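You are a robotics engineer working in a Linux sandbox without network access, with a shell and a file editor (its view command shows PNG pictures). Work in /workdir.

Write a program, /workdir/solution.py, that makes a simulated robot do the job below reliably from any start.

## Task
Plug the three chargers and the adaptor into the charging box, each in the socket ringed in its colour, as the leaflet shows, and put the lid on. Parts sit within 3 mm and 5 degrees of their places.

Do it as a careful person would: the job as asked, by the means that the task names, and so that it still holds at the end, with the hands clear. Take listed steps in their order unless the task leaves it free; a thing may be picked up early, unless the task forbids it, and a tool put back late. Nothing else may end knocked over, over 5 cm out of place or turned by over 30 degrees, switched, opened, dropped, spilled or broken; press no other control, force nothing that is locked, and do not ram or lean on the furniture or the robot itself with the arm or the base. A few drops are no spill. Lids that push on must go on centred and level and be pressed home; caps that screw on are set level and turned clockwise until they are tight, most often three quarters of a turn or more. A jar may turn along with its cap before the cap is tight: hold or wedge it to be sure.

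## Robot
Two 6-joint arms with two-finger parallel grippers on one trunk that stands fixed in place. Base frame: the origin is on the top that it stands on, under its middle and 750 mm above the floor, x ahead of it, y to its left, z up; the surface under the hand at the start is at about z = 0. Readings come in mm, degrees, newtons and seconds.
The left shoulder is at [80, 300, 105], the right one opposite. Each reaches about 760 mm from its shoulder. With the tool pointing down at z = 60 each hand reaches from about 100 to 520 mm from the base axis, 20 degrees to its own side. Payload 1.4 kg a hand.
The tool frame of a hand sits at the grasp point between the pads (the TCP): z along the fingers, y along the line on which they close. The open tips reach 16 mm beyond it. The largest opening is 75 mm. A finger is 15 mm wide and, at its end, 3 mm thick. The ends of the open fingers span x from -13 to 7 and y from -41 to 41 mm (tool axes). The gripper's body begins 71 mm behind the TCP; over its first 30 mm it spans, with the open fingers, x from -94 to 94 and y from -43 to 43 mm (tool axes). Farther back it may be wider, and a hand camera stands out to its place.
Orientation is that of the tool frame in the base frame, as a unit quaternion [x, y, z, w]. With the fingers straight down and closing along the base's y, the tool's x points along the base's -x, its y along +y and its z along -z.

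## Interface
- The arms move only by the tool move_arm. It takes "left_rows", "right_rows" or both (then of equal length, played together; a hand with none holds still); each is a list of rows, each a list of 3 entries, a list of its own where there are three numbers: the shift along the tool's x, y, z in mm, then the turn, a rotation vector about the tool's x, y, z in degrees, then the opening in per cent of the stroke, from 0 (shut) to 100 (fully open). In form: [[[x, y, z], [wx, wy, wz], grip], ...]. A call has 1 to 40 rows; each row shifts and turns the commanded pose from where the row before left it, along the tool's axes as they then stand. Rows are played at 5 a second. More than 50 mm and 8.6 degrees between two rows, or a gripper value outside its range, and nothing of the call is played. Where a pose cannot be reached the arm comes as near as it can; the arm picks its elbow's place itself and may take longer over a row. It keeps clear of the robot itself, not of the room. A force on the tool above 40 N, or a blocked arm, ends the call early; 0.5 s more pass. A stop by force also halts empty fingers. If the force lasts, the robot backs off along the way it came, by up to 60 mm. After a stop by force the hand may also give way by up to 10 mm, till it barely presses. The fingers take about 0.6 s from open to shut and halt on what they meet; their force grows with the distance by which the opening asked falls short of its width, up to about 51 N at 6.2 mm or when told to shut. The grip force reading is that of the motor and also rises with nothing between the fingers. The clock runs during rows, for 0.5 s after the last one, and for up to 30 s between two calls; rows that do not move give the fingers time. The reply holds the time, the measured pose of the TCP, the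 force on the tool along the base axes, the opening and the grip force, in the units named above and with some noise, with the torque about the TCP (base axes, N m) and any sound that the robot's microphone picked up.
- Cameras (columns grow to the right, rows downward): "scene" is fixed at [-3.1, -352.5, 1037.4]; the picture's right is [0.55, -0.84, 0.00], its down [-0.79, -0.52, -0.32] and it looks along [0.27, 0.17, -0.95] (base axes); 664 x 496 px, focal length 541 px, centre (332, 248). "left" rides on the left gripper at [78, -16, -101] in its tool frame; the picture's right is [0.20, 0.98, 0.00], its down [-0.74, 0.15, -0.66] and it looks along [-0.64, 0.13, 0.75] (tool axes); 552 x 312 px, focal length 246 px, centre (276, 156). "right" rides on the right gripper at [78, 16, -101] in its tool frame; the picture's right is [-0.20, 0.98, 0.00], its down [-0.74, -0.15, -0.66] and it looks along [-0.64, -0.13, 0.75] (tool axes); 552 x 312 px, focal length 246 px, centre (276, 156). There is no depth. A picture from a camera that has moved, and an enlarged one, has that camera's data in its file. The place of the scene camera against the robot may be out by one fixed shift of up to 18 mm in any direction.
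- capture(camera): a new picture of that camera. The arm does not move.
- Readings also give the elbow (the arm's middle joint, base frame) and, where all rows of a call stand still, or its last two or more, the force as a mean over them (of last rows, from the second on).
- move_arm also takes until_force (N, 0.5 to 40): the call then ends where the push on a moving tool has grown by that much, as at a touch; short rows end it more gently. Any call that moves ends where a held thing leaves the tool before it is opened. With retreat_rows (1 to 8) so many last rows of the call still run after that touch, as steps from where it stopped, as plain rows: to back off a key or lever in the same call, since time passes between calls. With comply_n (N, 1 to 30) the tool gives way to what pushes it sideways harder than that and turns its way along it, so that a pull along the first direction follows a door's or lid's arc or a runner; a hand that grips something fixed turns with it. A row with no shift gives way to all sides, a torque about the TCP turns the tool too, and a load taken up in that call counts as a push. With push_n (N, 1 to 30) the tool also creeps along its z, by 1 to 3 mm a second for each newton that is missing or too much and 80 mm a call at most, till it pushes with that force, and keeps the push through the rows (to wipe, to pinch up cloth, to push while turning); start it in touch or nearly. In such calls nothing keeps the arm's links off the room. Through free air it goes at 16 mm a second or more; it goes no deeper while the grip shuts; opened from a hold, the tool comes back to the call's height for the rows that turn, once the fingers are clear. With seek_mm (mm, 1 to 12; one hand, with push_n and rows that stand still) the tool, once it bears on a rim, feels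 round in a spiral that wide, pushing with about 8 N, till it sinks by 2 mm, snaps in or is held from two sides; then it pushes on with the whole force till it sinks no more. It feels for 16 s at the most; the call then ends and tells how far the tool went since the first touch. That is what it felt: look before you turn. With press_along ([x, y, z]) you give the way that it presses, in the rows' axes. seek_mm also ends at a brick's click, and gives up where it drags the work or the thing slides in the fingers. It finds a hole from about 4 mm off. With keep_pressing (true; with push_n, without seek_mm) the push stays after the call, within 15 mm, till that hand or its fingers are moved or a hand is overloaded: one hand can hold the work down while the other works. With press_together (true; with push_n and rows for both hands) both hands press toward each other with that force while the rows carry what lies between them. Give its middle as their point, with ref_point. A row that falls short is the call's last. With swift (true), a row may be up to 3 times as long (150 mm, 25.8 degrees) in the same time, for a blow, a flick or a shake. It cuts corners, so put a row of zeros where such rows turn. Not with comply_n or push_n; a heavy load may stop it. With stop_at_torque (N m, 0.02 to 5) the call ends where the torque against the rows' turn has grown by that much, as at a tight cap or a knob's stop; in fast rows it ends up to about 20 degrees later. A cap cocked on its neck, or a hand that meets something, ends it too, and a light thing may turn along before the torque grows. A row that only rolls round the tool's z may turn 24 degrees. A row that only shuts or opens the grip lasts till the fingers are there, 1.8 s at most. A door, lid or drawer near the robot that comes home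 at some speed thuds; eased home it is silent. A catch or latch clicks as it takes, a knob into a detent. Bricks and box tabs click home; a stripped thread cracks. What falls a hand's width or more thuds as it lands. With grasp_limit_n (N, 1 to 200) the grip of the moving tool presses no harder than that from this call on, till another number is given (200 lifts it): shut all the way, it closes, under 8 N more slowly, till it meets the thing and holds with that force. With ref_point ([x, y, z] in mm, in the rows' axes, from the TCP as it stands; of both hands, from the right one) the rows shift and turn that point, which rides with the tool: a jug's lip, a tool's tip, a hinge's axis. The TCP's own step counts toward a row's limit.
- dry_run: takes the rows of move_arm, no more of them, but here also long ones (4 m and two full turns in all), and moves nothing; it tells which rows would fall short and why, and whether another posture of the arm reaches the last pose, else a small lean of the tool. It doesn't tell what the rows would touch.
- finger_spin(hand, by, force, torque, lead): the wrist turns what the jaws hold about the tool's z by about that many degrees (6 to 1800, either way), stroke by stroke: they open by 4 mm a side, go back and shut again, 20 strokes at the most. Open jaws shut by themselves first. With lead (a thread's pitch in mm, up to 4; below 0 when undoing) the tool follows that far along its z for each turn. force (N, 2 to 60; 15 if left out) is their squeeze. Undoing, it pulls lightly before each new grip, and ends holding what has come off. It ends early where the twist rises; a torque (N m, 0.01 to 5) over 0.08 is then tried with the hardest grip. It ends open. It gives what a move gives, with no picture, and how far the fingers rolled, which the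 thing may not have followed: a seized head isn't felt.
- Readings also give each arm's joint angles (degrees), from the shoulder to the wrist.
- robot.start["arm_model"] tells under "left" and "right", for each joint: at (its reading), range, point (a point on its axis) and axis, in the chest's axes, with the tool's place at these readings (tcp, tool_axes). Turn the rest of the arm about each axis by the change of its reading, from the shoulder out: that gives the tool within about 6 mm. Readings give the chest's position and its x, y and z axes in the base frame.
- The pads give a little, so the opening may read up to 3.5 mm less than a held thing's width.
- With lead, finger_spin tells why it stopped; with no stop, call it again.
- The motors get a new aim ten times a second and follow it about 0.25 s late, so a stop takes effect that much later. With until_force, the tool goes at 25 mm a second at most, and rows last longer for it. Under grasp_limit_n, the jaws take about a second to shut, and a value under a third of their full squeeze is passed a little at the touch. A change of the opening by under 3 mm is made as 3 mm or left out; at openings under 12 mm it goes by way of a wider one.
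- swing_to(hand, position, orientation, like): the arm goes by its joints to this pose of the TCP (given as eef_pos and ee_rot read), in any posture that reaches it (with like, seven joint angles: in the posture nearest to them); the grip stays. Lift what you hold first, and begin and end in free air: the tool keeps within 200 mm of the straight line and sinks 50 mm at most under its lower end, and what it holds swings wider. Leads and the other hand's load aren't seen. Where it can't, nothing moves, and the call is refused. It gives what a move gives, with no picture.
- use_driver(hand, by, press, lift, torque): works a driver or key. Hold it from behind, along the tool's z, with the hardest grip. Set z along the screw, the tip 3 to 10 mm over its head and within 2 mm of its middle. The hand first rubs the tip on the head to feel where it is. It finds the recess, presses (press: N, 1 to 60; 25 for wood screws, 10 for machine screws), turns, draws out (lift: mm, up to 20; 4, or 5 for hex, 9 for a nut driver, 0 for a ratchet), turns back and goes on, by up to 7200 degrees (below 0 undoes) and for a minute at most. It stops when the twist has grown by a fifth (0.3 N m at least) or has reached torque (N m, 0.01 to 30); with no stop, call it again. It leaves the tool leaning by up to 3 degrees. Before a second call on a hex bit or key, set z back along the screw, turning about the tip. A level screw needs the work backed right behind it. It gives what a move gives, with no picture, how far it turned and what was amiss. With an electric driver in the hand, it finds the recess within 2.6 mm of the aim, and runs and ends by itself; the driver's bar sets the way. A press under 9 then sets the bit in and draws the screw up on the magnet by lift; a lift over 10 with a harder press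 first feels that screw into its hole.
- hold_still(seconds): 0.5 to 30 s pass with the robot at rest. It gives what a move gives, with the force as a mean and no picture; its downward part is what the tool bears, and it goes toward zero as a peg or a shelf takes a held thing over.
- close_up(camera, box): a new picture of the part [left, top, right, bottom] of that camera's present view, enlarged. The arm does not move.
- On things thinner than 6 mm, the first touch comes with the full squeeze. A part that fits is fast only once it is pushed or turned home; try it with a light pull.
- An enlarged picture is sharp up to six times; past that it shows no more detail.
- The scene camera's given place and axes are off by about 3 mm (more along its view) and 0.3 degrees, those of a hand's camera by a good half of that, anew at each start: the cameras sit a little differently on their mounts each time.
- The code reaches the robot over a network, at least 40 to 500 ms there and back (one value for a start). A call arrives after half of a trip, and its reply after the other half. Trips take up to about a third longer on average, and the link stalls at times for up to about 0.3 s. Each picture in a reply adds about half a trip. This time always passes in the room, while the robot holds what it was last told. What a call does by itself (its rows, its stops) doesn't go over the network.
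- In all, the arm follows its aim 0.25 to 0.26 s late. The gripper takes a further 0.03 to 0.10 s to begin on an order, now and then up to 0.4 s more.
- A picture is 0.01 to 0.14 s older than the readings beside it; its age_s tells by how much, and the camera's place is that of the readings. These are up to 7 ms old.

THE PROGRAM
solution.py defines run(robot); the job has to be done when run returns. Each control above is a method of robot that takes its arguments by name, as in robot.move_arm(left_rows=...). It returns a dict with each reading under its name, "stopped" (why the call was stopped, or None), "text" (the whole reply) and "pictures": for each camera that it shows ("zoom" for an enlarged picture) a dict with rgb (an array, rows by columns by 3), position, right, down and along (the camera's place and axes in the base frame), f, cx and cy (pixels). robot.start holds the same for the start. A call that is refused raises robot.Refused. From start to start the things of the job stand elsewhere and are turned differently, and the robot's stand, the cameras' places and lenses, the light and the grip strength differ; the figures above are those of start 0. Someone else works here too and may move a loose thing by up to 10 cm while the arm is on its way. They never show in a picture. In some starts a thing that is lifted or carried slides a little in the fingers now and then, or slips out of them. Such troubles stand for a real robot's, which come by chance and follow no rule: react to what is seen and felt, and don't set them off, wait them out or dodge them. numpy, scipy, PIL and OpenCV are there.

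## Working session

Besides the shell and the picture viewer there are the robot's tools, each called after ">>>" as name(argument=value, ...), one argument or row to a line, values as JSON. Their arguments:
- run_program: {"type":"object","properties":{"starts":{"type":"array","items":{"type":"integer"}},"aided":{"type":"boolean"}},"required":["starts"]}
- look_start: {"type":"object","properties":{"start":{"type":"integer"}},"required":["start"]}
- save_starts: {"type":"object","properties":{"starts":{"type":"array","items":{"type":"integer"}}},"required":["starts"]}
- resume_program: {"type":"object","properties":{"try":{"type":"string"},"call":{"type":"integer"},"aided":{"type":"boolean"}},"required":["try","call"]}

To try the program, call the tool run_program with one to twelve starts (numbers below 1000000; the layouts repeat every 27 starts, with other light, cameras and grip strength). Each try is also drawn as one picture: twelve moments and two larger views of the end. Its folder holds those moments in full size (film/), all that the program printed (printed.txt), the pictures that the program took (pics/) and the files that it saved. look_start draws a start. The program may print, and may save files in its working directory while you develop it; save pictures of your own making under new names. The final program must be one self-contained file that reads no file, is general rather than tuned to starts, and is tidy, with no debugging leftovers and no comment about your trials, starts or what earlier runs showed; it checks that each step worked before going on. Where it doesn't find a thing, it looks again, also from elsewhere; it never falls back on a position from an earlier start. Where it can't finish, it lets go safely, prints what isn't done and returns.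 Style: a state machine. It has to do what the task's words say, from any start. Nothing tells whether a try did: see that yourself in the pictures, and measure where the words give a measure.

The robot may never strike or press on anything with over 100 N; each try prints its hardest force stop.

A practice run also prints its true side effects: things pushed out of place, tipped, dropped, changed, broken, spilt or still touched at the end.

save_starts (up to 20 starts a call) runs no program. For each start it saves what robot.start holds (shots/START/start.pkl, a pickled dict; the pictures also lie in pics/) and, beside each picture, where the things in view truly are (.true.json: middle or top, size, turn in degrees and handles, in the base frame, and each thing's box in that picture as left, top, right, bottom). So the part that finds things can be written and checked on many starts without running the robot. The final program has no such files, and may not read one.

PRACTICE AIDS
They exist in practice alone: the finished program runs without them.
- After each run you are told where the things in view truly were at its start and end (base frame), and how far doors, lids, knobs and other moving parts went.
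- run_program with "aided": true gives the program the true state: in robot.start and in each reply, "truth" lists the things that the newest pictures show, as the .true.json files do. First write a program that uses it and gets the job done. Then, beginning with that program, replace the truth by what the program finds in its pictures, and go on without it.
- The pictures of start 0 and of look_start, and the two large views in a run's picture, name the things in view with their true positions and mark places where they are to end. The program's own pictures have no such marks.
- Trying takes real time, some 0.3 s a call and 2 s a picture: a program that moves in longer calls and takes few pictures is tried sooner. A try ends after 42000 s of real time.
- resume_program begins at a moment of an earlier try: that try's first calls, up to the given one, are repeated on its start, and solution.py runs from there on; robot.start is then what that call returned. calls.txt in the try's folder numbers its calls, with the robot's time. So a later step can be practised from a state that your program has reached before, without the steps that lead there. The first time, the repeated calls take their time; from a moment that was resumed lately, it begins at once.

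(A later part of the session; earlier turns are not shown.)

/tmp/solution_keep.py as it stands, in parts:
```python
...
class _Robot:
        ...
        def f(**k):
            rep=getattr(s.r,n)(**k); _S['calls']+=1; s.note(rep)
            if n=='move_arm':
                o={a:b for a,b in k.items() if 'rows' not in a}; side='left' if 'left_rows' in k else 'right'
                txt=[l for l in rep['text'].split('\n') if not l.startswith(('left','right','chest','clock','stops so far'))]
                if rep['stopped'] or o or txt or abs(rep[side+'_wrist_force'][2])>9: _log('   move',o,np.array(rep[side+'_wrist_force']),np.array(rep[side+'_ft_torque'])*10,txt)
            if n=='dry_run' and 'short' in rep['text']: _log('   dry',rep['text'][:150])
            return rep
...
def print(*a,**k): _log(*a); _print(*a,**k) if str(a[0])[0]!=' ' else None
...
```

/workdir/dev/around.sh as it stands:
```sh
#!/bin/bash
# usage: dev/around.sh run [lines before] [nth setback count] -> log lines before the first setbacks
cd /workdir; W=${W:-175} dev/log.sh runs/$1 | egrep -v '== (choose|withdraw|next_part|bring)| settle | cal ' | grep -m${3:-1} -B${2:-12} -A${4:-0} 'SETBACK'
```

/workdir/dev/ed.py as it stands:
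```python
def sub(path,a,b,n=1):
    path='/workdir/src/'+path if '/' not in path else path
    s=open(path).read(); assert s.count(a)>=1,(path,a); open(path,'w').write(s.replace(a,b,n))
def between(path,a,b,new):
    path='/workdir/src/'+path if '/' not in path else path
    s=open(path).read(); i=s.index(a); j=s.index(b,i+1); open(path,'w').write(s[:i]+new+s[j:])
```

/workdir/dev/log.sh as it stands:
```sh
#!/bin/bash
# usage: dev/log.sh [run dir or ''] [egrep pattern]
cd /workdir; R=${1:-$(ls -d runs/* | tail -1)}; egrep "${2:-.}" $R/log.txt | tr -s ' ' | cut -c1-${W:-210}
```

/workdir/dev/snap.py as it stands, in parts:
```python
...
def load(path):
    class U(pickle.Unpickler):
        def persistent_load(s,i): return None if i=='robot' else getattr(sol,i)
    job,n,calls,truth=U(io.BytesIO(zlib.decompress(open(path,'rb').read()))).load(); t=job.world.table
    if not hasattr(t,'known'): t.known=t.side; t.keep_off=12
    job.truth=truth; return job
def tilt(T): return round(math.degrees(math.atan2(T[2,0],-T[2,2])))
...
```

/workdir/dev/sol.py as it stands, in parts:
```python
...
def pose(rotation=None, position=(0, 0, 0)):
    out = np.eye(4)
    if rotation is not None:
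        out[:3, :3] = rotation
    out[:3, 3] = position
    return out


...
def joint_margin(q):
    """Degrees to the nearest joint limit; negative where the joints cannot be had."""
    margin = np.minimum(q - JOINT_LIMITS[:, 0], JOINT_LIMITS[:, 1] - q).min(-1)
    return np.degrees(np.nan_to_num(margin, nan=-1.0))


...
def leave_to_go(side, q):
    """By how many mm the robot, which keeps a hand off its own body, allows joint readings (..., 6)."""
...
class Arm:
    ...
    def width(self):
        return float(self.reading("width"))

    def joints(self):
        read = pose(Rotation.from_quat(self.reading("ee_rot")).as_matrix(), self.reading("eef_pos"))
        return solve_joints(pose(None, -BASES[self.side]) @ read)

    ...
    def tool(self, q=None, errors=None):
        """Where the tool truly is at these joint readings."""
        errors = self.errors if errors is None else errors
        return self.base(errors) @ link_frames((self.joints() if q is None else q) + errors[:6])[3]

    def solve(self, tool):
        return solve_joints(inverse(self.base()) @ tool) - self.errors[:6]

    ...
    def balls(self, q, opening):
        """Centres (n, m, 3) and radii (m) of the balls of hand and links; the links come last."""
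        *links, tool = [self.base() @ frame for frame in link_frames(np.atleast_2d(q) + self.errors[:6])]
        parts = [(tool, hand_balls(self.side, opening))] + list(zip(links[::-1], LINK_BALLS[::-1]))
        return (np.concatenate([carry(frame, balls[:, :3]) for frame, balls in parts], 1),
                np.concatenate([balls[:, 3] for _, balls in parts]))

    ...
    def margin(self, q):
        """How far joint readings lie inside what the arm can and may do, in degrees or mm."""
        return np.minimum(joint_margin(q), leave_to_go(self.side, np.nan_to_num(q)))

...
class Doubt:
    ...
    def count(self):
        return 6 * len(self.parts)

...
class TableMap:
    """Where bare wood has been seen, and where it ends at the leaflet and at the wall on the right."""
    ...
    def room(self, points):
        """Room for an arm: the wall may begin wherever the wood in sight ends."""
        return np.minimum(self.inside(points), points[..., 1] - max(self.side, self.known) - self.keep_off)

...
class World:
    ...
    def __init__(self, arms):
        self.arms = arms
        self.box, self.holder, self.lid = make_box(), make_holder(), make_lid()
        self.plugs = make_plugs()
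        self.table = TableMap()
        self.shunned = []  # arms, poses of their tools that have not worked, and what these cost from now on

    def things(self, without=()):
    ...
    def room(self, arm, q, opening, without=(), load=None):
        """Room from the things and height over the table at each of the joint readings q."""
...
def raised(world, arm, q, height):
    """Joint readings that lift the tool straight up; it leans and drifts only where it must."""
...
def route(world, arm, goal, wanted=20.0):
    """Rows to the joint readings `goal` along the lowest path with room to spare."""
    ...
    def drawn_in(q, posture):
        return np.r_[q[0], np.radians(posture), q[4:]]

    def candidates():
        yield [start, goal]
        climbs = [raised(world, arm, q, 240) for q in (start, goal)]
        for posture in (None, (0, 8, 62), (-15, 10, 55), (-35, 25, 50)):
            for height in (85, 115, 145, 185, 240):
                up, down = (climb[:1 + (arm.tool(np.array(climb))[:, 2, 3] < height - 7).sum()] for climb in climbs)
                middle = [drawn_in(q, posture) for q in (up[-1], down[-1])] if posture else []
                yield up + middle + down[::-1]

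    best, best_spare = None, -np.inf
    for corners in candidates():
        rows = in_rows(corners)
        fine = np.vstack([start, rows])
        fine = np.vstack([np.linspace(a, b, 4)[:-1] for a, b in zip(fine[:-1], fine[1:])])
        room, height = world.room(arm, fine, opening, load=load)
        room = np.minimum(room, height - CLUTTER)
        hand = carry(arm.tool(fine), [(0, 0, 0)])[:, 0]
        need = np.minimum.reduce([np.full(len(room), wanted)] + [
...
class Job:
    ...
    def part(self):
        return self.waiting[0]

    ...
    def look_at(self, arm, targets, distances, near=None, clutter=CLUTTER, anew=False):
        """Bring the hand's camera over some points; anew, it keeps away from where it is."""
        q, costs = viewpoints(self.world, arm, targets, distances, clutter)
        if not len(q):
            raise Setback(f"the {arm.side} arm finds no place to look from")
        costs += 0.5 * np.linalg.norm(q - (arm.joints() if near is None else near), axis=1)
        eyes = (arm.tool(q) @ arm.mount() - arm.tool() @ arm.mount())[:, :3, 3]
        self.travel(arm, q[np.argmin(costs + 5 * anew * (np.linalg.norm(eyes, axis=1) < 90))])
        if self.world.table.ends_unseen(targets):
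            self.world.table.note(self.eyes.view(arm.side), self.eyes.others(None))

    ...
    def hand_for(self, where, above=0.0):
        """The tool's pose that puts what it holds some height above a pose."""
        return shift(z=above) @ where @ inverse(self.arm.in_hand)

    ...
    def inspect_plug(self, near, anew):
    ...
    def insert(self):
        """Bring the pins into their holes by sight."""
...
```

>>> run_program(
  starts=[8,15,1,3,6,7,10,11],
  aided=true,
)

```text
start 8: the program ran to its end; ended at 1162 s after 565 calls; force stops 0; side effects: none; picture: runs/038_start8/film.png
truly, at the start (base frame, mm): blue charger middle [409.0, -161.0, 13.0], turned 0.0 degrees; black charger middle [393.0, -442.0, 17.0], turned -68.0 degrees; pink charger middle [146.0, -245.0, 14.0], turned 59.0 degrees; grey adaptor middle [201.0, -463.0, 20.0], turned -35.0 degrees; charging box lid middle [264.0, 123.0, 18.0], turned 7.0 degrees; camera body middle [337.0, 334.0, 18.0], turned -78.0 degrees; battery cover middle [350.0, 250.0, 8.0], turned -105.0 degrees; charger holder middle [320.0, -355.0, 14.0], turned -90.0 degrees; charging box cord middle [543.0, -348.0, 21.0]; camera battery middle [230.0, 260.0, 14.0], turned -15.0 degrees; steel thumb nut middle [225.0, 350.0, 8.0], turned 90.0 degrees; charging box middle [270.0, -120.0, 41.0], turned -90.0 degrees; leaflet middle [559.0, 490.0, 133.0], turned -90.0 degrees; leaflet middle [596.0, -100.0, 133.0], turned -90.0 degrees; charging box plug middle [687.0, -420.0, 160.0], turned -90.0 degrees; camera bracket middle [356.0, 688.0, 9.0], turned -96.0 degrees
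truly, at the end (base frame, mm): blue charger middle [270.0, -32.0, 42.0], turned 90.0 degrees; black charger middle [270.0, -84.0, 46.0], turned -90.0 degrees; grey adaptor middle [270.0, -204.0, 43.0], turned 90.0 degrees; charging box lid middle [269.0, -120.0, 94.0], turned 90.0 degrees; charger holder middle [320.0, -354.0, 14.0], turned -90.0 degrees; steel thumb nut middle [225.0, 350.0, 8.0], turned 90.0 degrees; camera body middle [337.0, 334.0, 18.0], turned -78.0 degrees; camera battery middle [230.0, 260.0, 14.0], turned -15.0 degrees; charging box middle [270.0, -120.0, 41.0], turned -90.0 degrees; battery cover middle [350.0, 250.0, 8.0], turned -105.0 degrees; charging box cord middle [543.0, -348.0, 21.0]; leaflet middle [559.0, 490.0, 133.0], turned -90.0 degrees; charging box plug middle [687.0, -420.0, 160.0], turned -90.0 degrees; leaflet middle [596.0, -100.0, 133.0], turned -90.0 degrees
setback take the grey part is not where it was; setback set_down the holder part is not where it was; setback set_down the holder part is not where it was; setback set_down the holder part is not where it was; setback set_down the holder part is not where it was;

start 15: the program ran to its end; ended at 899 s after 541 calls; force stops 0; side effects: none; picture: runs/038_start15/film.png
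truly, at the start (base frame, mm): blue charger middle [388.0, 137.0, 13.0], turned -39.0 degrees; black charger middle [177.0, -211.0, 19.0], turned 99.0 degrees; pink charger middle [294.0, -101.0, 14.0], turned 120.0 degrees; grey adaptor middle [365.0, -268.0, 20.0], turned 83.0 degrees; charging box lid middle [255.0, 307.0, 18.0], turned 4.0 degrees; battery cover middle [350.0, 450.0, 8.0], turned -105.0 degrees; charger holder middle [320.0, -155.0, 14.0], turned -90.0 degrees; charging box cord middle [543.0, -148.0, 21.0]; camera battery middle [230.0, 460.0, 14.0], turned -15.0 degrees; leaflet middle [585.0, 119.0, 133.0], turned -90.0 degrees; charging box middle [270.0, 80.0, 41.0], turned -90.0 degrees; camera body middle [337.0, 534.0, 18.0], turned -78.0 degrees; leaflet middle [559.0, 690.0, 133.0], turned -90.0 degrees
truly, at the end (base frame, mm): charging box lid middle [269.0, 80.0, 94.0], turned -90.0 degrees; camera battery middle [230.0, 460.0, 14.0], turned -15.0 degrees; battery cover middle [350.0, 450.0, 8.0], turned -105.0 degrees; charger holder middle [320.0, -156.0, 14.0], turned -90.0 degrees; charging box cord middle [543.0, -148.0, 21.0]; charging box middle [270.0, 80.0, 41.0], turned -90.0 degrees; leaflet middle [559.0, 690.0, 133.0], turned -90.0 degrees
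setback set_down the left arm was stopped in row 9 (left hand): the held thing left the tool; the commanded pose is now the measured one; setback withdraw the blue part has slipped out; setback set_down the right arm was stopped in row 21 (right hand): the held thing left the tool; the commanded pose is now the measured one; setback withdraw the grey part has slipped out;

start 1: the program ran to its end; ended at 853 s after 472 calls; force stops 0; side effects: none; picture: runs/038_start1/film.png
truly, at the start (base frame, mm): blue charger middle [458.0, -254.0, 35.0], turned -174.0 degrees; black charger middle [141.0, 32.0, 17.0], turned 17.0 degrees; pink charger middle [149.0, -67.0, 14.0], turned 107.0 degrees; grey adaptor middle [381.0, 46.0, 20.0], turned -68.0 degrees; charging box lid middle [338.0, 211.0, 18.0], turned 178.0 degrees; battery cover middle [350.0, 350.0, 8.0], turned -105.0 degrees; charger holder middle [343.0, -267.0, 14.0], turned -84.0 degrees; camera body middle [337.0, 434.0, 18.0], turned -78.0 degrees; charging box cord middle [543.0, -248.0, 21.0]; camera battery middle [230.0, 360.0, 14.0], turned -15.0 degrees; charging box plug middle [687.0, -320.0, 160.0], turned -90.0 degrees; charging box middle [270.0, -20.0, 41.0], turned -90.0 degrees; leaflet middle [598.0, 35.0, 133.0], turned -89.0 degrees; leaflet middle [559.0, 590.0, 133.0], turned -90.0 degrees
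truly, at the end (base frame, mm): charging box lid middle [269.0, -20.0, 94.0], turned 90.0 degrees; steel thumb nut middle [225.0, 450.0, 8.0], turned 90.0 degrees; camera battery middle [230.0, 360.0, 14.0], turned -15.0 degrees; charger holder middle [341.0, -265.0, 14.0], turned -83.0 degrees; camera body middle [337.0, 434.0, 18.0], turned -78.0 degrees; battery cover middle [350.0, 350.0, 8.0], turned -105.0 degrees; charging box cord middle [543.0, -248.0, 21.0]; charging box middle [270.0, -20.0, 41.0], turned -90.0 degrees; leaflet middle [559.0, 590.0, 133.0], turned -90.0 degrees; charging box plug middle [687.0, -320.0, 160.0], turned -90.0 degrees
setback insert the right arm was stopped in row 6 (right hand): the held thing left the tool; the commanded pose is now the measured one; setback withdraw the grey part has slipped out;

start 3: the program ran to its end; ended at 842 s after 494 calls; force stops 1, the hardest at 40 N; side effects: none; picture: runs/038_start3/film.png
truly, at the start (base frame, mm): blue charger middle [430.0, 115.0, 13.0], turned 88.0 degrees; black charger middle [242.0, -283.0, 17.0], turned -171.0 degrees; pink charger middle [127.0, 18.0, 14.0], turned 114.0 degrees; grey adaptor middle [160.0, -203.0, 23.0], turned 24.0 degrees; charging box lid middle [268.0, 319.0, 18.0], turned 12.0 degrees; battery cover middle [350.0, 450.0, 8.0], turned -105.0 degrees; charger holder middle [320.0, -155.0, 14.0], turned -90.0 degrees; charging box cord middle [543.0, -148.0, 21.0]; leaflet middle [590.0, 136.0, 133.0], turned -87.0 degrees; charging box middle [270.0, 80.0, 41.0], turned -90.0 degrees; camera body middle [337.0, 534.0, 18.0], turned -78.0 degrees; charging box plug middle [687.0, -220.0, 160.0], turned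 -90.0 degrees; leaflet middle [559.0, 690.0, 133.0], turned -90.0 degrees
truly, at the end (base frame, mm): blue charger middle [270.0, 168.0, 42.0], turned -90.0 degrees; black charger middle [270.0, 116.0, 46.0], turned -90.0 degrees; pink charger middle [270.0, 64.0, 44.0], turned 90.0 degrees; grey adaptor middle [270.0, -4.0, 43.0], turned 90.0 degrees; charging box lid middle [269.0, 80.0, 94.0], turned -90.0 degrees; camera battery middle [230.0, 460.0, 14.0], turned -15.0 degrees; steel thumb nut middle [225.0, 550.0, 8.0], turned 90.0 degrees; battery cover middle [350.0, 450.0, 8.0], turned -105.0 degrees; camera body middle [337.0, 534.0, 18.0], turned -78.0 degrees; charger holder middle [321.0, -152.0, 14.0], turned -90.0 degrees; charging box cord middle [543.0, -148.0, 21.0]; charging box middle [270.0, 80.0, 41.0], turned -90.0 degrees; leaflet middle [559.0, 690.0, 133.0], turned -90.0 degrees
setback set_down no free way for the left arm;

start 6: the program ran to its end; ended at 203 s after 106 calls; force stops 0; side effects: none; picture: runs/038_start6/film.png
truly, at the start (base frame, mm): blue charger middle [87.0, -126.0, 13.0], turned 46.0 degrees; black charger middle [416.0, 168.0, 17.0], turned -13.0 degrees; pink charger middle [407.0, -3.0, 14.0], turned 151.0 degrees; grey adaptor middle [235.0, -277.0, 20.0], turned 101.0 degrees; charging box lid middle [331.0, 326.0, 18.0], turned -10.0 degrees; battery cover middle [350.0, 450.0, 8.0], turned -105.0 degrees; charger holder middle [320.0, -155.0, 14.0], turned -90.0 degrees; charging box cord middle [543.0, -148.0, 21.0]; leaflet middle [589.0, 130.0, 133.0], turned -88.0 degrees; charging box middle [270.0, 80.0, 41.0], turned -90.0 degrees; camera body middle [337.0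, 534.0, 18.0], turned -78.0 degrees; charging box plug middle [687.0, -220.0, 160.0], turned -90.0 degrees; steel thumb nut middle [225.0, 550.0, 8.0], turned 90.0 degrees; leaflet middle [559.0, 690.0, 133.0], turned -90.0 degrees
truly, at the end (base frame, mm): blue charger middle [87.0, -126.0, 13.0], turned 46.0 degrees; black charger middle [416.0, 168.0, 17.0], turned -13.0 degrees; pink charger middle [407.0, -3.0, 14.0], turned 151.0 degrees; grey adaptor middle [235.0, -277.0, 20.0], turned 101.0 degrees; charging box lid middle [331.0, 326.0, 18.0], turned -10.0 degrees; camera battery middle [230.0, 460.0, 14.0], turned -15.0 degrees; steel thumb nut middle [225.0, 550.0, 8.0], turned 90.0 degrees; battery cover middle [350.0, 450.0, 8.0], turned -105.0 degrees; camera body middle [337.0, 534.0, 18.0], turned -78.0 degrees; charger holder middle [320.0, -155.0, 14.0], turned -90.0 degrees; charging box cord middle [543.0, -148.0, 21.0]; wrist cuff middle [235.0, 840.0, 44.0], turned -82.0 degrees; charging box middle [270.0, 80.0, 41.0], turned -90.0 degrees; leaflet middle [559.0, 690.0, 133.0], turned -90.0 degrees
setback inspect no free way for the right arm; setback inspect no free way for the right arm; setback inspect no free way for the right arm; setback inspect no free way for the right arm; setback inspect no free way for the right arm; setback inspect no free way for the right arm; setback inspect no free way for the right arm; setback inspect no free way for the right arm; setback inspect no free way for the right arm; setback inspect no free way for the right arm; setback inspect no free way for the right arm; setback inspect no free way for the right arm; setback inspect no free way for the right arm; setback inspect no free way for the right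 arm; setback inspect no free way for the right arm; Giving up: no free way for the right arm.
Not done: the blue part, the black part, the pink part, the grey part, the lid part.

start 7: the program ran to its end; ended at 892 s after 608 calls; force stops 0; side effects: none; picture: runs/038_start7/film.png
truly, at the start (base frame, mm): blue charger middle [140.0, -28.0, 13.0], turned 34.0 degrees; black charger middle [201.0, -213.0, 17.0], turned 5.0 degrees; pink charger middle [166.0, 163.0, 14.0], turned -25.0 degrees; grey adaptor middle [321.0, -265.0, 20.0], turned 86.0 degrees; charging box lid middle [267.0, 318.0, 18.0], turned -8.0 degrees; battery cover middle [350.0, 450.0, 8.0], turned -105.0 degrees; charger holder middle [320.0, -155.0, 14.0], turned -90.0 degrees; charging box cord middle [543.0, -148.0, 21.0]; leaflet middle [583.0, 110.0, 133.0], turned -90.0 degrees; charging box middle [270.0, 80.0, 41.0], turned -90.0 degrees; camera body middle [337.0, 534.0, 18.0], turned -78.0 degrees; charging box plug middle [687.0, -220.0, 160.0], turned -90.0 degrees; leaflet middle [559.0, 690.0, 133.0], turned -90.0 degrees
truly, at the end (base frame, mm): charging box lid middle [270.0, 80.0, 94.0], turned -90.0 degrees; camera battery middle [230.0, 460.0, 14.0], turned -15.0 degrees; steel thumb nut middle [225.0, 550.0, 8.0], turned 90.0 degrees; battery cover middle [350.0, 450.0, 8.0], turned -105.0 degrees; camera body middle [337.0, 534.0, 18.0], turned -78.0 degrees; charger holder middle [321.0, -152.0, 14.0], turned -91.0 degrees; charging box cord middle [543.0, -148.0, 21.0]; charging box middle [270.0, 80.0, 41.0], turned -90.0 degrees; leaflet middle [559.0, 690.0, 133.0], turned -90.0 degrees
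setback set_down the blue plug does not find the holder's slot; setback insert the right arm was stopped in row 10 (right hand): the held thing left the tool; the commanded pose is now the measured one; setback withdraw the black part has slipped out;

start 10: the program ran to its end; ended at 748 s after 460 calls; force stops 0; side effects: none; picture: runs/038_start10/film.png
truly, at the start (base frame, mm): blue charger middle [380.0, 144.0, 13.0], turned 141.0 degrees; black charger middle [104.0, 124.0, 17.0], turned 45.0 degrees; pink charger middle [355.0, -263.0, 14.0], turned -171.0 degrees; grey adaptor middle [404.0, -5.0, 20.0], turned -25.0 degrees; charging box lid middle [308.0, 290.0, 18.0], turned -1.0 degrees; battery cover middle [350.0, 450.0, 8.0], turned -105.0 degrees; charger holder middle [320.0, -155.0, 14.0], turned -90.0 degrees; charging box cord middle [543.0, -148.0, 21.0]; leaflet middle [603.0, 160.0, 133.0], turned -90.0 degrees; charging box middle [270.0, 80.0, 41.0], turned -90.0 degrees; camera body middle [337.0, 534.0, 18.0], turned -78.0 degrees; charging box plug middle [687.0, -220.0, 160.0], turned -90.0 degrees; steel thumb nut middle [225.0, 550.0, 8.0], turned 90.0 degrees; leaflet middle [559.0, 690.0, 133.0], turned -90.0 degrees
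truly, at the end (base frame, mm): blue charger middle [270.0, 168.0, 42.0], turned -90.0 degrees; pink charger middle [270.0, 64.0, 44.0], turned 90.0 degrees; charging box lid middle [270.0, 80.0, 94.0], turned -90.0 degrees; camera battery middle [230.0, 460.0, 14.0], turned -15.0 degrees; steel thumb nut middle [225.0, 550.0, 8.0], turned 90.0 degrees; battery cover middle [350.0, 450.0, 8.0], turned -105.0 degrees; camera body middle [337.0, 534.0, 18.0], turned -78.0 degrees; charger holder middle [320.0, -149.0, 14.0], turned -91.0 degrees; charging box middle [270.0, 80.0, 41.0], turned -90.0 degrees; charging box cord middle [543.0, -148.0, 21.0]; leaflet middle [559.0, 690.0, 133.0], turned -90.0 degrees
setback take the left arm was stopped in row 5 (left hand): the held thing left the tool; the commanded pose is now the measured one; setback withdraw the grey part has slipped out;

start 11: the program ran to its end; ended at 822 s after 480 calls; force stops 0; side effects: none; picture: runs/038_start11/film.png
truly, at the start (base frame, mm): blue charger middle [384.0, -186.0, 13.0], turned 141.0 degrees; black charger middle [121.0, -133.0, 17.0], turned -146.0 degrees; pink charger middle [408.0, -108.0, 14.0], turned 135.0 degrees; grey adaptor middle [310.0, -452.0, 20.0], turned -98.0 degrees; charging box lid middle [246.0, 111.0, 18.0], turned -9.0 degrees; camera body middle [337.0, 334.0, 18.0], turned -78.0 degrees; battery cover middle [350.0, 250.0, 8.0], turned -105.0 degrees; charger holder middle [320.0, -355.0, 14.0], turned -90.0 degrees; charging box cord middle [543.0, -348.0, 21.0]; camera battery middle [230.0, 260.0, 14.0], turned -15.0 degrees; steel thumb nut middle [225.0, 350.0, 8.0], turned 90.0 degrees; charging box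 middle [270.0, -120.0, 41.0], turned -90.0 degrees; leaflet middle [559.0, 490.0, 133.0], turned -90.0 degrees; charging box plug middle [687.0, -420.0, 160.0], turned -90.0 degrees; leaflet middle [578.0, -42.0, 133.0], turned -92.0 degrees
truly, at the end (base frame, mm): charging box lid middle [270.0, -120.0, 94.0], turned 90.0 degrees; charger holder middle [320.0, -354.0, 14.0], turned -90.0 degrees; steel thumb nut middle [225.0, 350.0, 8.0], turned 90.0 degrees; camera body middle [337.0, 334.0, 18.0], turned -78.0 degrees; camera battery middle [230.0, 260.0, 14.0], turned -15.0 degrees; charging box middle [270.0, -120.0, 41.0], turned -90.0 degrees; battery cover middle [350.0, 250.0, 8.0], turned -105.0 degrees; charging box cord middle [543.0, -348.0, 21.0]; leaflet middle [559.0, 490.0, 133.0], turned -90.0 degrees; charging box plug middle [687.0, -420.0, 160.0], turned -90.0 degrees
```

```bash
cd /workdir && cat > dev/verdict.py <<'E'
import sys,glob,re; sys.path.insert(0,'/workdir/dev')
from snap import *
Z={'blue charger':(88,42),'black charger':(36,46),'pink charger':(-16,44),'grey adaptor':(-84,43),'charging box lid':(0,94)}
for d in sorted(sum([glob.glob(f'/workdir/runs/{a}*') for a in sys.argv[1:]],[])):
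    fs=sorted(glob.glob(d+'/snap_*.bin'),key=lambda f:int(f.split('snap_')[1].split('_')[0]))
    if not fs: continue
    j=load(fs[-1]); t=j.truth; b=np.array(t['charging box']['centre']); out=''
    for n,(y,z) in Z.items():
        e=np.array(t[n]['centre'])-[b[0],b[1]+y,z]; out+=f" {n.split()[0][:4]}{'' if np.abs(e).max()<1.5 else e.round().astype(int).tolist()}"
    log=open(d+'/log.txt').read()
    F=[np.linalg.norm(np.array(x.split(),float)) for x in re.findall(r'move \{[^}]*\} \[([^\]]*)\]',log)]
    print(d.split('/')[-1],out,'| waiting',len(j.waiting),'setbacks',log.count('SETBACK'),'press_top',log.count('== press_top'),'takes',log.count('== take'),f'maxF {max(F+[0]):.0f}','EXC'*('Traceback' in log))
E
python3 dev/verdict.py 038; grep -B8 -A3 "passed its limit" runs/038_start3/log.txt | tr -s ' ' | cut -c1-200;  dev/around.sh 038_start3 4; dev/around.sh 038_start6 10 1 3
```

```text
038_start1  blue blac pink grey char | waiting 0 setbacks 2 press_top 1 takes 11 maxF 32 
038_start10  blue blac pink grey char | waiting 0 setbacks 2 press_top 0 takes 12 maxF 21 
038_start11  blue blac pink grey char | waiting 0 setbacks 0 press_top 0 takes 12 maxF 22 
038_start15  blue blac pink grey char | waiting 0 setbacks 4 press_top 0 takes 14 maxF 22 
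038_start3  blue blac pink grey char | waiting 0 setbacks 1 press_top 0 takes 13 maxF 23 
038_start6  blue[-183, -294, -29] blac[146, 52, -29] pink[137, -67, -30] grey[-35, -273, -23] char[61, 246, -76] | waiting 5 setbacks 15 press_top 0 takes 0 maxF 0 
038_start7  blue blac pink grey char | waiting 0 setbacks 3 press_top 0 takes 14 maxF 33 
038_start8  blue blac pink grey char | waiting 0 setbacks 5 press_top 0 takes 13 maxF 20 
[441] fit box m0.27 sh0.14 st0.68 li0.82 moved [0.2 0. 0.3] [ 0. 0.1 -0.1] err [ 0.7 -4. 0.9]
[444] settle 3 [ 0.8 -1.3 3.1] [-0.7 -0.2 0.1]
[445] move {'until_force': 10} [0. 2.2 6.5] [ 2.1 0.4 -0.5] []
[446] held grey m0.57 sh0.54 st0.78 li0.94 ha0.00 pin0/0.00 moved [ 0.2 0. -0.2] [-0.1 -0.7 0.3] err [ 0.2 -3.8 1.1] true [270.0, -4.0, 53.0] 1
[446] fit box m0.30 sh0.13 st0.70 li0.91 moved [-0.2 -0. -0.1] [0. 0.3 0.1] err [ 0.4 -4.1 0.8]
[446] == push_home t=757 real=759
[448] move {} [-1.5 1.5 10.9] [ 1.6 0.3 -0.2] []
[449] move {} [-1.4 1.6 16.8] [ 1.2 -0.2 -0.7] []
[450] move {} [ 0.1 -1.4 0.9] [ 0.6 0.2 -0.5] ['heard: snap', 'stopped in row 4 (left hand): the force on the tool passed its limit at 40 N (the readings are from after the stop); the commanded pose i
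[453] == check_plug t=767 real=770
[454] fit grey m0.55 sh0.57 st0.84 li0.96 ha0.38 pin0/0.00 moved [0.7 1.1 0.6] [-0.3 -0.8 -0.2] err [ 1. -2.8 1.6]
[454] == next_part t=767 real=771
[282] move {'until_force': 14} [-1. 0. 0.7] [0.7 0.3 0.2] []
[283] fit pink m0.65 sh0.79 st0.82 li0.94 ha0.14 pin19/0.42 moved [ 0.4 -0.3 -0.4] [ 0.1 -0. -0.2] err [ 1.6 -3.2 -0.5]
[286] held pink m0.69 sh0.81 st0.81 li0.94 ha0.00 pin18/0.51 moved [-0. -0.4 -0.1] [-0. 0. -0.3] err [ 0.6 -2.1 -0.3] true [106.0, 80.0, 42.0] 89
[287] == set_down table [136. -90. 14.] tilt 0 q[ -75. 29. 1. 60. 0. -106.] t=504 real=520
[287] !! SETBACK no free way for the left arm
[16] identify black m-0.08 sh0.62 st0.53 li0.99 ha0.59 pin5/0.01 moved [-0.5 1.4 1.8] [1. 6.5 0.1] err [-320.9 457.8 12.8]
[17] identify blue m0.76 sh0.99 st0.88 li0.90 ha0.05 pin48/0.90 moved [-0.1 0.4 -2.4] [0.2 0.2 0.2] err [-0. 0.4 -6.1]
[17] == inspect t=6 real=50
[19] fit box m0.72 sh0.75 st0.91 li0.87 moved [ 1.1 -4.5 -3.7] [-1.6 -0.3 0.5] err [ 1. -3.5 -3.7]
[22] fit box m0.74 sh0.86 st0.85 li0.96 moved [4.5 0.9 7.4] [ 0.9 -0.7 -0.2] err [4.4 1.9 7.4]
[24] fit box m0.66 sh0.78 st0.80 li0.96 moved [ 2.7 -2.4 -0.8] [-0.1 0.1 -0.2] err [ 2.6 -1.4 -0.8]
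[26] fit box m0.79 sh0.87 st0.90 li0.97 moved [0.4 0.9 1.3] [ 0. -0.1 0.2] err [0.2 1.9 1.3]
[28] fit box m0.72 sh0.85 st0.88 li0.87 moved [ 0.7 0.3 -2. ] [-0.1 -0.1 -0.3] err [ 0.5 1.3 -2. ]
[30] fit box m0.75 sh0.73 st0.90 li0.97 moved [-1.8 -0.2 -0.7] [-0.3 0.1 0. ] err [-1.9 0.8 -0.7]
[30] errors [-0.8 0.3 -0.3 -0.7 2.5 -0.3] [-3.9 -3.7 0.2] [-0.5 -0.4 -0. ] [-2.2 -0.3 -0. ] res [2.1 0.4]
[31] !! SETBACK no free way for the right arm
[35] == inspect t=59 real=84
[36] !! SETBACK no free way for the right arm
[40] == inspect t=69 real=96
```

```bash
cd /workdir && ls runs/038_start6/snap_03* runs/038_start3/snap_28*; cat > /tmp/t.py <<'E'
import sys,time; sys.path.insert(0,'/workdir/dev')
from snap import *
import sol
def show(w,a,goal):
    print('start',np.degrees(a.joints()),'goal',np.degrees(goal),a.tool(goal)[:3,3])
    for q0 in (a.joints(),goal):
        p=raised(w,a,q0,240)
        for q in p[::3]+p[-1:]: print('  ',np.degrees(q),a.tool(q)[:3,3],round(a.margin(q),1),np.ravel(w.room(a,q,a.width(),load=a.load())))
j=load('/workdir/runs/038_start6/snap_035_inspect.bin'); w=j.world; a=j.arm
def tr(arm,q): show(w,arm,q); raise SystemExit
j.travel=tr
try: j.inspect_plug(a.solve(j.part.pose@j.grasp.frame),False)
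except SystemExit: pass
j=load('/workdir/runs/038_start3/snap_287_set_down.bin'); w=j.world; a=j.arm
show(w,a,a.solve(j.hand_for(j.station.pose,33)))
E
python3 /tmp/t.py
```

```text
runs/038_start3/snap_286_bring.bin
runs/038_start3/snap_287_set_down.bin
runs/038_start3/snap_287_withdraw.bin
runs/038_start6/snap_031_withdraw.bin
runs/038_start6/snap_035_choose.bin
runs/038_start6/snap_035_inspect.bin
runs/038_start6/snap_036_withdraw.bin
start [ 63.5  35.1 -36.9  82.9  -6.7  32.4] goal [121.1 -22.8  37.2  81.1 -21.7 -73.5] [  65.6 -133.3  129.4]
   [ 63.5  35.1 -36.9  82.9  -6.7  32.4] [237.9  75.2 141.5] 5.1 [ 40.  123.5]
   [ 63.4  31.6 -41.6  85.2  -6.6  32.4] [237.9  75.2 186.5] 2.8 [ 40.  166.1]
   [ 63.3  27.6 -45.3  85.4  -6.5  32.4] [237.9  75.2 231.5] 2.6 [ 40.  208.4]
   [ 63.2  26.9 -46.1  85.3  -6.5  32.4] [237.9  75.2 240. ] 2.7 [ 40.  216.4]
   [121.1 -22.8  37.2  81.1 -21.7 -73.5] [  65.6 -133.3  129.4] 6.9 [ 40.  111.5]
   [121.  -30.8  30.6  85.2 -21.5 -73.7] [  65.6 -133.3  174.4] 2.8 [ 40.  149.9]
   [120.6 -39.7  25.1  84.5 -21.2 -73.9] [  65.6 -133.3  219.4] 3.5 [ 31.9 186.9]
   [120.5 -41.2  21.5  85.  -21.1 -74. ] [  65.6 -133.3  240. ] 3.0 [ 22.  205.4]
start [-70.9  -1.4  33.   59.3  -1.4 -42.1] goal [ -75.4   27.4   -4.3   67.1    0.2 -105.9] [119.8 -99.8  55.8]
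   [-70.9  -1.4  33.   59.3  -1.4 -42.1] [98.6 82.8 50.8] 28.7 [28.1 27.3]
   [-70.8  -3.5  24.6  69.9  -1.4 -42. ] [98.6 82.8 95.8] 18.1 [35.7 72.3]
   [-70.7  -3.9  14.6  80.2  -1.4 -41.9] [ 98.6  82.8 140.8] 7.8 [ 36.1 117.3]
   [-70.5  -7.7   7.1  85.5  -1.5 -41.9] [ 98.6  82.8 185.8] 2.5 [ 37.3 160.8]
   [-70.4 -14.8   2.6  85.2  -1.5 -41.9] [ 98.6  82.8 230.8] 2.8 [ 40.  201.4]
   [-70.4 -16.6   2.   84.5  -1.5 -41.9] [ 98.6  82.8 240. ] 3.5 [ 40.  209.7]
   [ -75.4   27.4   -4.3   67.1    0.2 -105.9] [119.8 -99.8  55.8] 12.1 [34.1 33. ]
   [ -75.4   26.6  -13.4   77.     0.2 -105.9] [119.8 -99.8 100.8] 11.0 [40. 78.]
   [ -75.3   24.5  -20.4   83.1    0.2 -105.9] [119.8 -99.8 145.8] 4.9 [ 40.  121.9]
   [ -75.2   20.7  -24.6   85.2    0.2 -105.8] [119.8 -99.8 190.8] 2.8 [ 40.  164.8]
   [ -75.2   16.5  -27.8   85.1    0.1 -105.8] [119.8 -99.8 235.8] 2.9 [ 40.  207.7]
   [ -75.2   15.2  -26.6   83.7    0.1 -105.9] [119.8 -99.8 240. ] 4.3 [ 40.  211.5]
```

```bash
cd /workdir && python3 - <<'E'
import sys; sys.path.insert(0,'/workdir/dev')
from ed import *
between('60_planning.py','    def candidates():','    best, best_spare = None','''    def candidates():
        yield [start, goal]
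        climbs = [np.array(raised(world, arm, q, 240)) for q in (start, goal)]
        ends = [[list(climb[:1 + (arm.tool(climb)[:, 2, 3] < height - 7).sum()]) for climb in climbs]
                for height in (85, 115, 145, 185, 240)]
        for posture, (up, down) in itertools.product((None, (0, 8, 62), (-15, 10, 55), (-35, 25, 50)), ends):
            yield up + ([drawn_in(q, posture) for q in (up[-1], down[-1])] if posture else []) + down[::-1]
        for up, down in ends * 60:
            via = up[-1] + world.chance.uniform(-0.2, 1.2, 6) * (down[-1] - up[-1]) + world.chance.normal(0, 0.2, 6)
            if best_spare < -7 and joint_margin(via) > 3:
                yield up + [via] + down[::-1]

''')
sub('60_planning.py','''        self.table = TableMap()
''','''        self.table = TableMap()
        self.chance = np.random.default_rng(0)
''')
sub('70_job.py','''        eyes = (arm.tool(q)''','''        costs += self.world.chance.normal(0, 0.08 * self.setbacks, len(q))  # another try gets another view
        eyes = (arm.tool(q)''')
sub('/workdir/dev/snap.py',"    job.truth=truth;","    if not hasattr(job.world,'chance'): job.world.chance=np.random.default_rng(0)\n    job.truth=truth;")
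E
./build.sh dev/tail.py; cat > /tmp/t.py <<'E'
import sys,time; sys.path.insert(0,'/workdir/dev')
from snap import *
import sol
def show(w,a,goal):
    t=time.time()
    print('start',np.degrees(a.joints()),'goal',np.degrees(goal),a.tool(goal)[:3,3])
    try:
        r=route(w,a,goal); print(time.time()-t,w.room(a,r,a.width(),load=a.load())[0].round(), a.tool(r)[:,2,3].round())
    except Setback as e: print(e,time.time()-t)
    r=np.linspace(a.joints(),goal,12); print('direct',w.room(a,r,a.width(),load=a.load())[0],leave_to_go(a.side,r),w.table.room(a.balls(r,75)[0]).min(1))
j=load('/workdir/runs/038_start6/snap_035_inspect.bin'); w=j.world; a=j.arm; j.setbacks=0
def tr(arm,q): show(w,arm,q); raise SystemExit
j.travel=tr
try: j.inspect_plug(a.solve(j.part.pose@j.grasp.frame),False)
except SystemExit: pass
j=load('/workdir/runs/038_start3/snap_287_set_down.bin'); w=j.world; a=j.arm
show(w,a,a.solve(j.hand_for(j.station.pose,33)))
print({s:np.degrees(x.joints()) for s,x in j.arms.items()})
E
python3 /tmp/t.py
```

```text
start [ 63.5  35.1 -36.9  82.9  -6.7  32.4] goal [121.1 -22.8  37.2  81.1 -21.7 -73.5] [  65.6 -133.3  129.4]
0.7097716331481934 [40. 40. 40. 40. 40. 40. 40. 40. 40. 40. 40. 40. 32. 32. 31. 30. 29. 29. 29. 30. 31. 32. 33. 35. 37. 39. 40. 40. 40. 40. 40. 40. 40. 40. 40. 40. 40. 40.] [157. 172. 187. 214. 239. 262. 282. 300. 316. 329. 339. 347. 353. 353. 342. 331. 321. 310. 300. 291. 281. 272. 263. 254. 245. 237. 229. 221. 213. 205. 197. 189. 189.
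 174. 159. 144. 129. 129.]
direct [ 40.   40.   40.   40.   12.2 -14.7 -39.2 -60.5 -41.9 -10.5  19.4  40. ] [ 93.1  62.   48.6  43.2  12.2 -14.7 -39.2 -22.3 -26.6  -8.8  19.4  43.4] [209.5 208.4 206.5 204.  201.  197.6 193.9 186.5 162.8 140.6 120.5 103.2]
start [-70.9  -1.4  33.   59.3  -1.4 -42.1] goal [ -75.4   27.4   -4.3   67.1    0.2 -105.9] [119.8 -99.8  55.8]
0.5774695873260498 [35. 36. 36. 36. 36. 36. 36. 37. 37. 40. 39. 40. 40. 40. 31. 27. 27. 24. 27. 38. 40. 40. 40. 40. 40. 40. 40. 40. 40. 40. 40. 40. 40. 40. 34. 34.] [ 66.  81.  96. 111. 126. 141. 156. 171. 186. 183. 178. 171. 162. 151. 138. 123. 123. 129. 136. 144. 152. 161. 171. 181. 191. 191. 176. 161. 146. 131. 116. 101.  86.
  71.  56.  56.]
direct [ 28.1  28.4   7.2 -15.2 -30.2 -23.7  -3.4  19.8  27.7  28.5  30.7  34.1] [ 35.3  31.    7.2 -15.2 -30.2 -23.7  -3.4  19.8  43.6  50.9  53.3  58.6] [320.9 321.8 323.1 324.9 327.1 329.6 334.5 329.4 324.7 320.5 320.5 317.3]
{'left': array([-70.9,  -1.4,  33. ,  59.3,  -1.4, -42.1]), 'right': array([-20.1,  -9.8,   7.3,  85.2,   0.5,   0.1])}
```

```bash
cd /workdir && grep -n "holder\|SETBACK\|== set_down" runs/038_start8/log.txt | tail -34 | tr -s ' ' | cut -c1-160; echo; dev/around.sh 038_start7 16 1 14 | cut -c1-160
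```

```text
229:[296] fit holder m0.43 sh0.35 st0.78 li0.79 moved [1. 1.1 0.5] [-0.1 -0.1 0.4] err [-0.7 -4. 0.8]
231:[299] fit holder m0.54 sh0.33 st0.91 li0.92 moved [-0.2 -0.5 2.5] [1.2 0.5 0.1] err [-0.9 -4.5 3.3]
237:[311] fit holder m0.46 sh0.52 st0.78 li0.72 moved [ 1.2 -1. -1.7] [-0.5 -0.2 -0.4] err [ 0.3 -4.5 1.6]
280:[354] !! SETBACK the grey part is not where it was
297:[378] == set_down holder [ 411. -361. 29.] tilt -59 q[ 11. 24. 13. 69. -57. 111.] t=804 real=749
298:[380] fit holder m0.30 sh0.31 st0.66 li0.68 moved [-1.4 1.3 -0.9] [-0.2 0. 0.2] err [-1.1 -3.2 0.7]
299:[380] !! SETBACK the holder part is not where it was
304:[389] fit holder m-0.11 sh0.84 st0.08 li0.74 moved [10. 20.5 6.2] [-0. 0. 1.6] err [ 10. 876.5 6.2]
305:[390] fit holder m-0.05 sh0.79 st0.36 li0.34 moved [32.5 8.7 3.8] [-0.2 0.1 -0.1] err [172.5 856.7 3.8]
306:[391] fit holder m0.09 sh0.44 st0.41 li0.63 moved [ 3.9 -40.1 3.4] [0.1 0. 4.7] err [47.9 -0.1 3.4]
307:[395] fit holder m0.69 sh0.68 st0.85 li0.98 moved [-0.6 0. 2.2] [-0.4 -0.1 -0.3] err [-0.6 0. 2.2]
310:[396] == set_down holder [ 426. -357. 27.] tilt -58 q[ 11. 27. 9. 69. -57. 110.] t=836 real=783
311:[399] fit holder m0.28 sh0.26 st0.63 li0.76 moved [-1. -3.8 -0.3] [-0.3 -0.2 0. ] err [-0.9 -4.1 -0.3]
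312:[399] !! SETBACK the holder part is not where it was
317:[408] fit holder m-0.11 sh0.84 st0.07 li0.74 moved [ 6.3 20. 6.6] [ 0. -0. 1.] err [ 10.3 876. 6.6]
318:[409] fit holder m0.47 sh0.35 st0.82 li0.99 moved [-21.7 -40.6 -4.7] [ 0.1 -0. 4.6] err [ 2.3 -0.6 -4.7]
319:[410] fit holder m-0.01 sh0.70 st0.26 li0.57 moved [-9.1 -8.3 -1.4] [-0. 0. 4.8] err [54.9 27.7 -1.4]
322:[411] == set_down holder [ 427. -357. 27.] tilt -58 q[ 11. 27. 9. 69. -57. 110.] t=865 real=812
323:[413] fit holder m0.26 sh0.27 st0.61 li0.70 moved [-1.9 -4.2 -0.4] [-0.3 -0.1 0.1] err [-1. -4.2 -0.4]
324:[413] !! SETBACK the holder part is not where it was
329:[422] fit holder m-0.11 sh0.84 st0.07 li0.74 moved [11.2 20.8 6.8] [-0. 0. 1.] err [ 11.2 876.8 6.8]
330:[423] fit holder m-0.06 sh0.79 st0.36 li0.30 moved [31.9 9.7 5.3] [-0.1 -0. -0.1] err [171.9 857.7 5.3]
331:[424] fit holder m0.11 sh0.45 st0.42 li0.66 moved [ 3.8 -40. 3.5] [0.1 0. 4.7] err [47.8 -0. 3.5]
332:[428] fit holder m0.69 sh0.69 st0.85 li0.98 moved [-0.5 -0. 2.1] [-0.4 -0.1 -0.3] err [-0.5 -0. 2.1]
335:[429] == set_down holder [ 426. -357. 27.] tilt -58 q[ 11. 27. 9. 69. -57. 111.] t=901 real=846
336:[432] fit holder m0.28 sh0.28 st0.66 li0.66 moved [-1.6 -4.1 -0.3] [-0.2 -0.1 0.2] err [-1.5 -4.4 -0.3]
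337:[432] !! SETBACK the holder part is not where it was
342:[441] fit holder m-0.11 sh0.83 st0.07 li0.74 moved [10.8 21.9 6.1] [-0. 0. 1.1] err [ 10.8 877.9 6.1]
343:[442] fit holder m0.47 sh0.34 st0.81 li0.99 moved [-21.6 -40.6 -4.7] [ 0.1 -0. 4.6] err [ 2.4 -0.6 -4.7]
344:[443] fit holder m-0.01 sh0.71 st0.25 li0.60 moved [ -2.4 -11.2 1.1] [-0. 0. 2.7] err [61.6 24.8 1.1]
347:[444] == set_down holder [ 427. -357. 27.] tilt -58 q[ 11. 27. 9. 69. -57. 110.] t=929 real=876
348:[446] fit holder m0.32 sh0.26 st0.69 li0.74 moved [-2.1 -4.5 -0.5] [-0.2 -0.2 0.2] err [-1.2 -4.5 -0.5]
350:[449] fit holder m0.51 sh0.28 st0.90 li0.93 moved [-0.2 -3.2 3.3] [0.2 0.4 0.3] err [-1.4 -7.8 2.8]
362:[478] fit holder m0.34 sh0.37 st0.76 li0.55 moved [-1.7 5.5 0. ] [-0.2 0.2 -0.2] err [-3.1 -3.3 2.8]

[51] == inspect t=80 real=108
[54] identify blue m0.78 sh0.98 st0.92 li0.86 ha0.06 pin48/0.87 moved [ 0.5 0.2 -0.8] [-0.1 0. -3.5] err [-1. 1. -1.9]
[55] == take blue right w34 tilt -45 q[ 69. -4. 53. -1. 15. -10.] t=87 real=117
[58] fit blue m0.64 sh0.69 st0.89 li0.83 ha0.04 pin0/0.00 moved [-0.7 6.4 2.7] [-0.1 -0.2 0.8] err [-1.7 7.4 0.8]
[61] move {'until_force': 14} [-0.4 0.1 1. ] [-0.4 0.2 0. ] []
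[62] fit blue m0.61 sh0.67 st0.85 li0.81 ha0.04 pin0/0.00 moved [-0.5 -0.4 0.3] [ 0.1 -0.1 0.8] err [-2.1 7. 1.1]
[66] held blue m0.60 sh0.61 st0.84 li0.87 ha0.00 pin0/0.00 moved [-0.5 -0.8 0.4] [-0.5 -0.3 0.5] err [-0.6 5.5 1.5] true [139.0, 42.0, 37.0] 89
[67] == set_down holder [ 410. -155. 27.] tilt 46 q[-2. 29. 17. 49. 44. 92.] t=104 real=129
[70] fit holder m0.64 sh0.82 st0.88 li0.72 moved [ 0.1 -1.2 0.6] [ 0.1 0.1 -0. ] err [ 0. -0.7 0.6]
[72] held blue m0.67 sh0.61 st0.91 li0.89 ha0.00 pin0/0.00 moved [ 0.5 -0.1 0.5] [-0.4 -0.2 0.2] err [ 1.3 0.5 -0.9] true [411.0, -156.0, 71.0] 1
[73] fit holder m0.57 sh0.64 st0.86 li0.71 moved [ 0.7 1. -1.2] [-0.2 0.2 0.2] err [ 0.7 0.3 -0.6]
[78] move {'until_force': 6} [0. 0.9 0. ] [-0.1 -0.1 0.3] []
[85] move {'until_force': 6} [0.5 0.2 0.7] [ 0.4 -0.1 -0.5] []
[90] move {'until_force': 6} [-0.2 -0.9 3.9] [-0.7 0.2 0.3] []
[97] move {'until_force': 6} [-0.2 -0.4 0.2] [ 0.6 -0.2 -0.1] []
[104] move {'until_force': 6} [ 0.5 -0.4 2.9] [-0.6 0.5 -0.1] []
[106] !! SETBACK the blue plug does not find the holder's slot
[111] held blue m0.68 sh0.61 st0.92 li0.88 ha0.00 pin0/0.00 moved [ 0.5 -0.1 0.6] [-0.3 -0.2 0.2] err [ 1.1 0.1 -0.5] true [416.0, -145.0, 120.0] 2
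[112] == set_down holder [ 411. -154. 26.] tilt 46 q[-2. 30. 16. 49. 45. 91.] t=164 real=183
[115] fit holder m0.64 sh0.80 st0.88 li0.72 moved [-0.1 -1.9 0.6] [-0. -0.2 -0.2] err [ 0.6 -1.5 0. ]
[117] held blue m0.68 sh0.61 st0.92 li0.88 ha0.00 pin0/0.00 moved [ 0.5 -0.1 0.6] [-0.4 -0.2 0.2] err [ 2.2 -0.5 -1.3] true [408.0, -158.0, 72.0] 1
[118] fit holder m0.56 sh0.65 st0.85 li0.70 moved [ 1.5 0.4 -0.7] [0. 0.2 0. ] err [ 2. -1.1 -0.6]
[122] move {'until_force': 6} [ 0.6 -0.4 0.6] [-0.5 0.1 0.1] []
[123] move {'until_force': 8} [-0.8 -0.4 1.7] [-0.3 0.4 0.1] []
[126] == inspect t=182 real=199
[130] fit holder m0.53 sh0.57 st0.86 li0.68 moved [-4.3 0.8 1.2] [-0.4 0.1 0.3] err [-2.3 -0.4 0.6]
[131] identify blue m0.78 sh0.69 st0.99 li0.92 ha0.04 pin0/0.00 moved [ 0.9 -0.3 -0.5] [-0.5 -0.9 -1.6] err [-1.5 0.2 -1.1]
[132] == take blue right w26 tilt -23 q[ 24. 15. 13. 42. -10. 26.] t=187 real=205
[135] fit blue m0.76 sh0.80 st0.90 li0.95 ha0.03 pin17/0.60 moved [3.4 0.2 0.3] [ 0.1 0. -0.1] err [ 1.9 0.4 -0.8]
[137] move {'until_force': 14} [-0.5 -0.2 1.2] [-0.1 0.4 0.1] []
[138] fit blue m0.74 sh0.82 st0.89 li0.93 ha0.04 pin20/0.60 moved [ 0.7 -0.1 -0.3] [ 0.1 0.1 -0.1] err [ 2.6 0.4 -1.1]
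```

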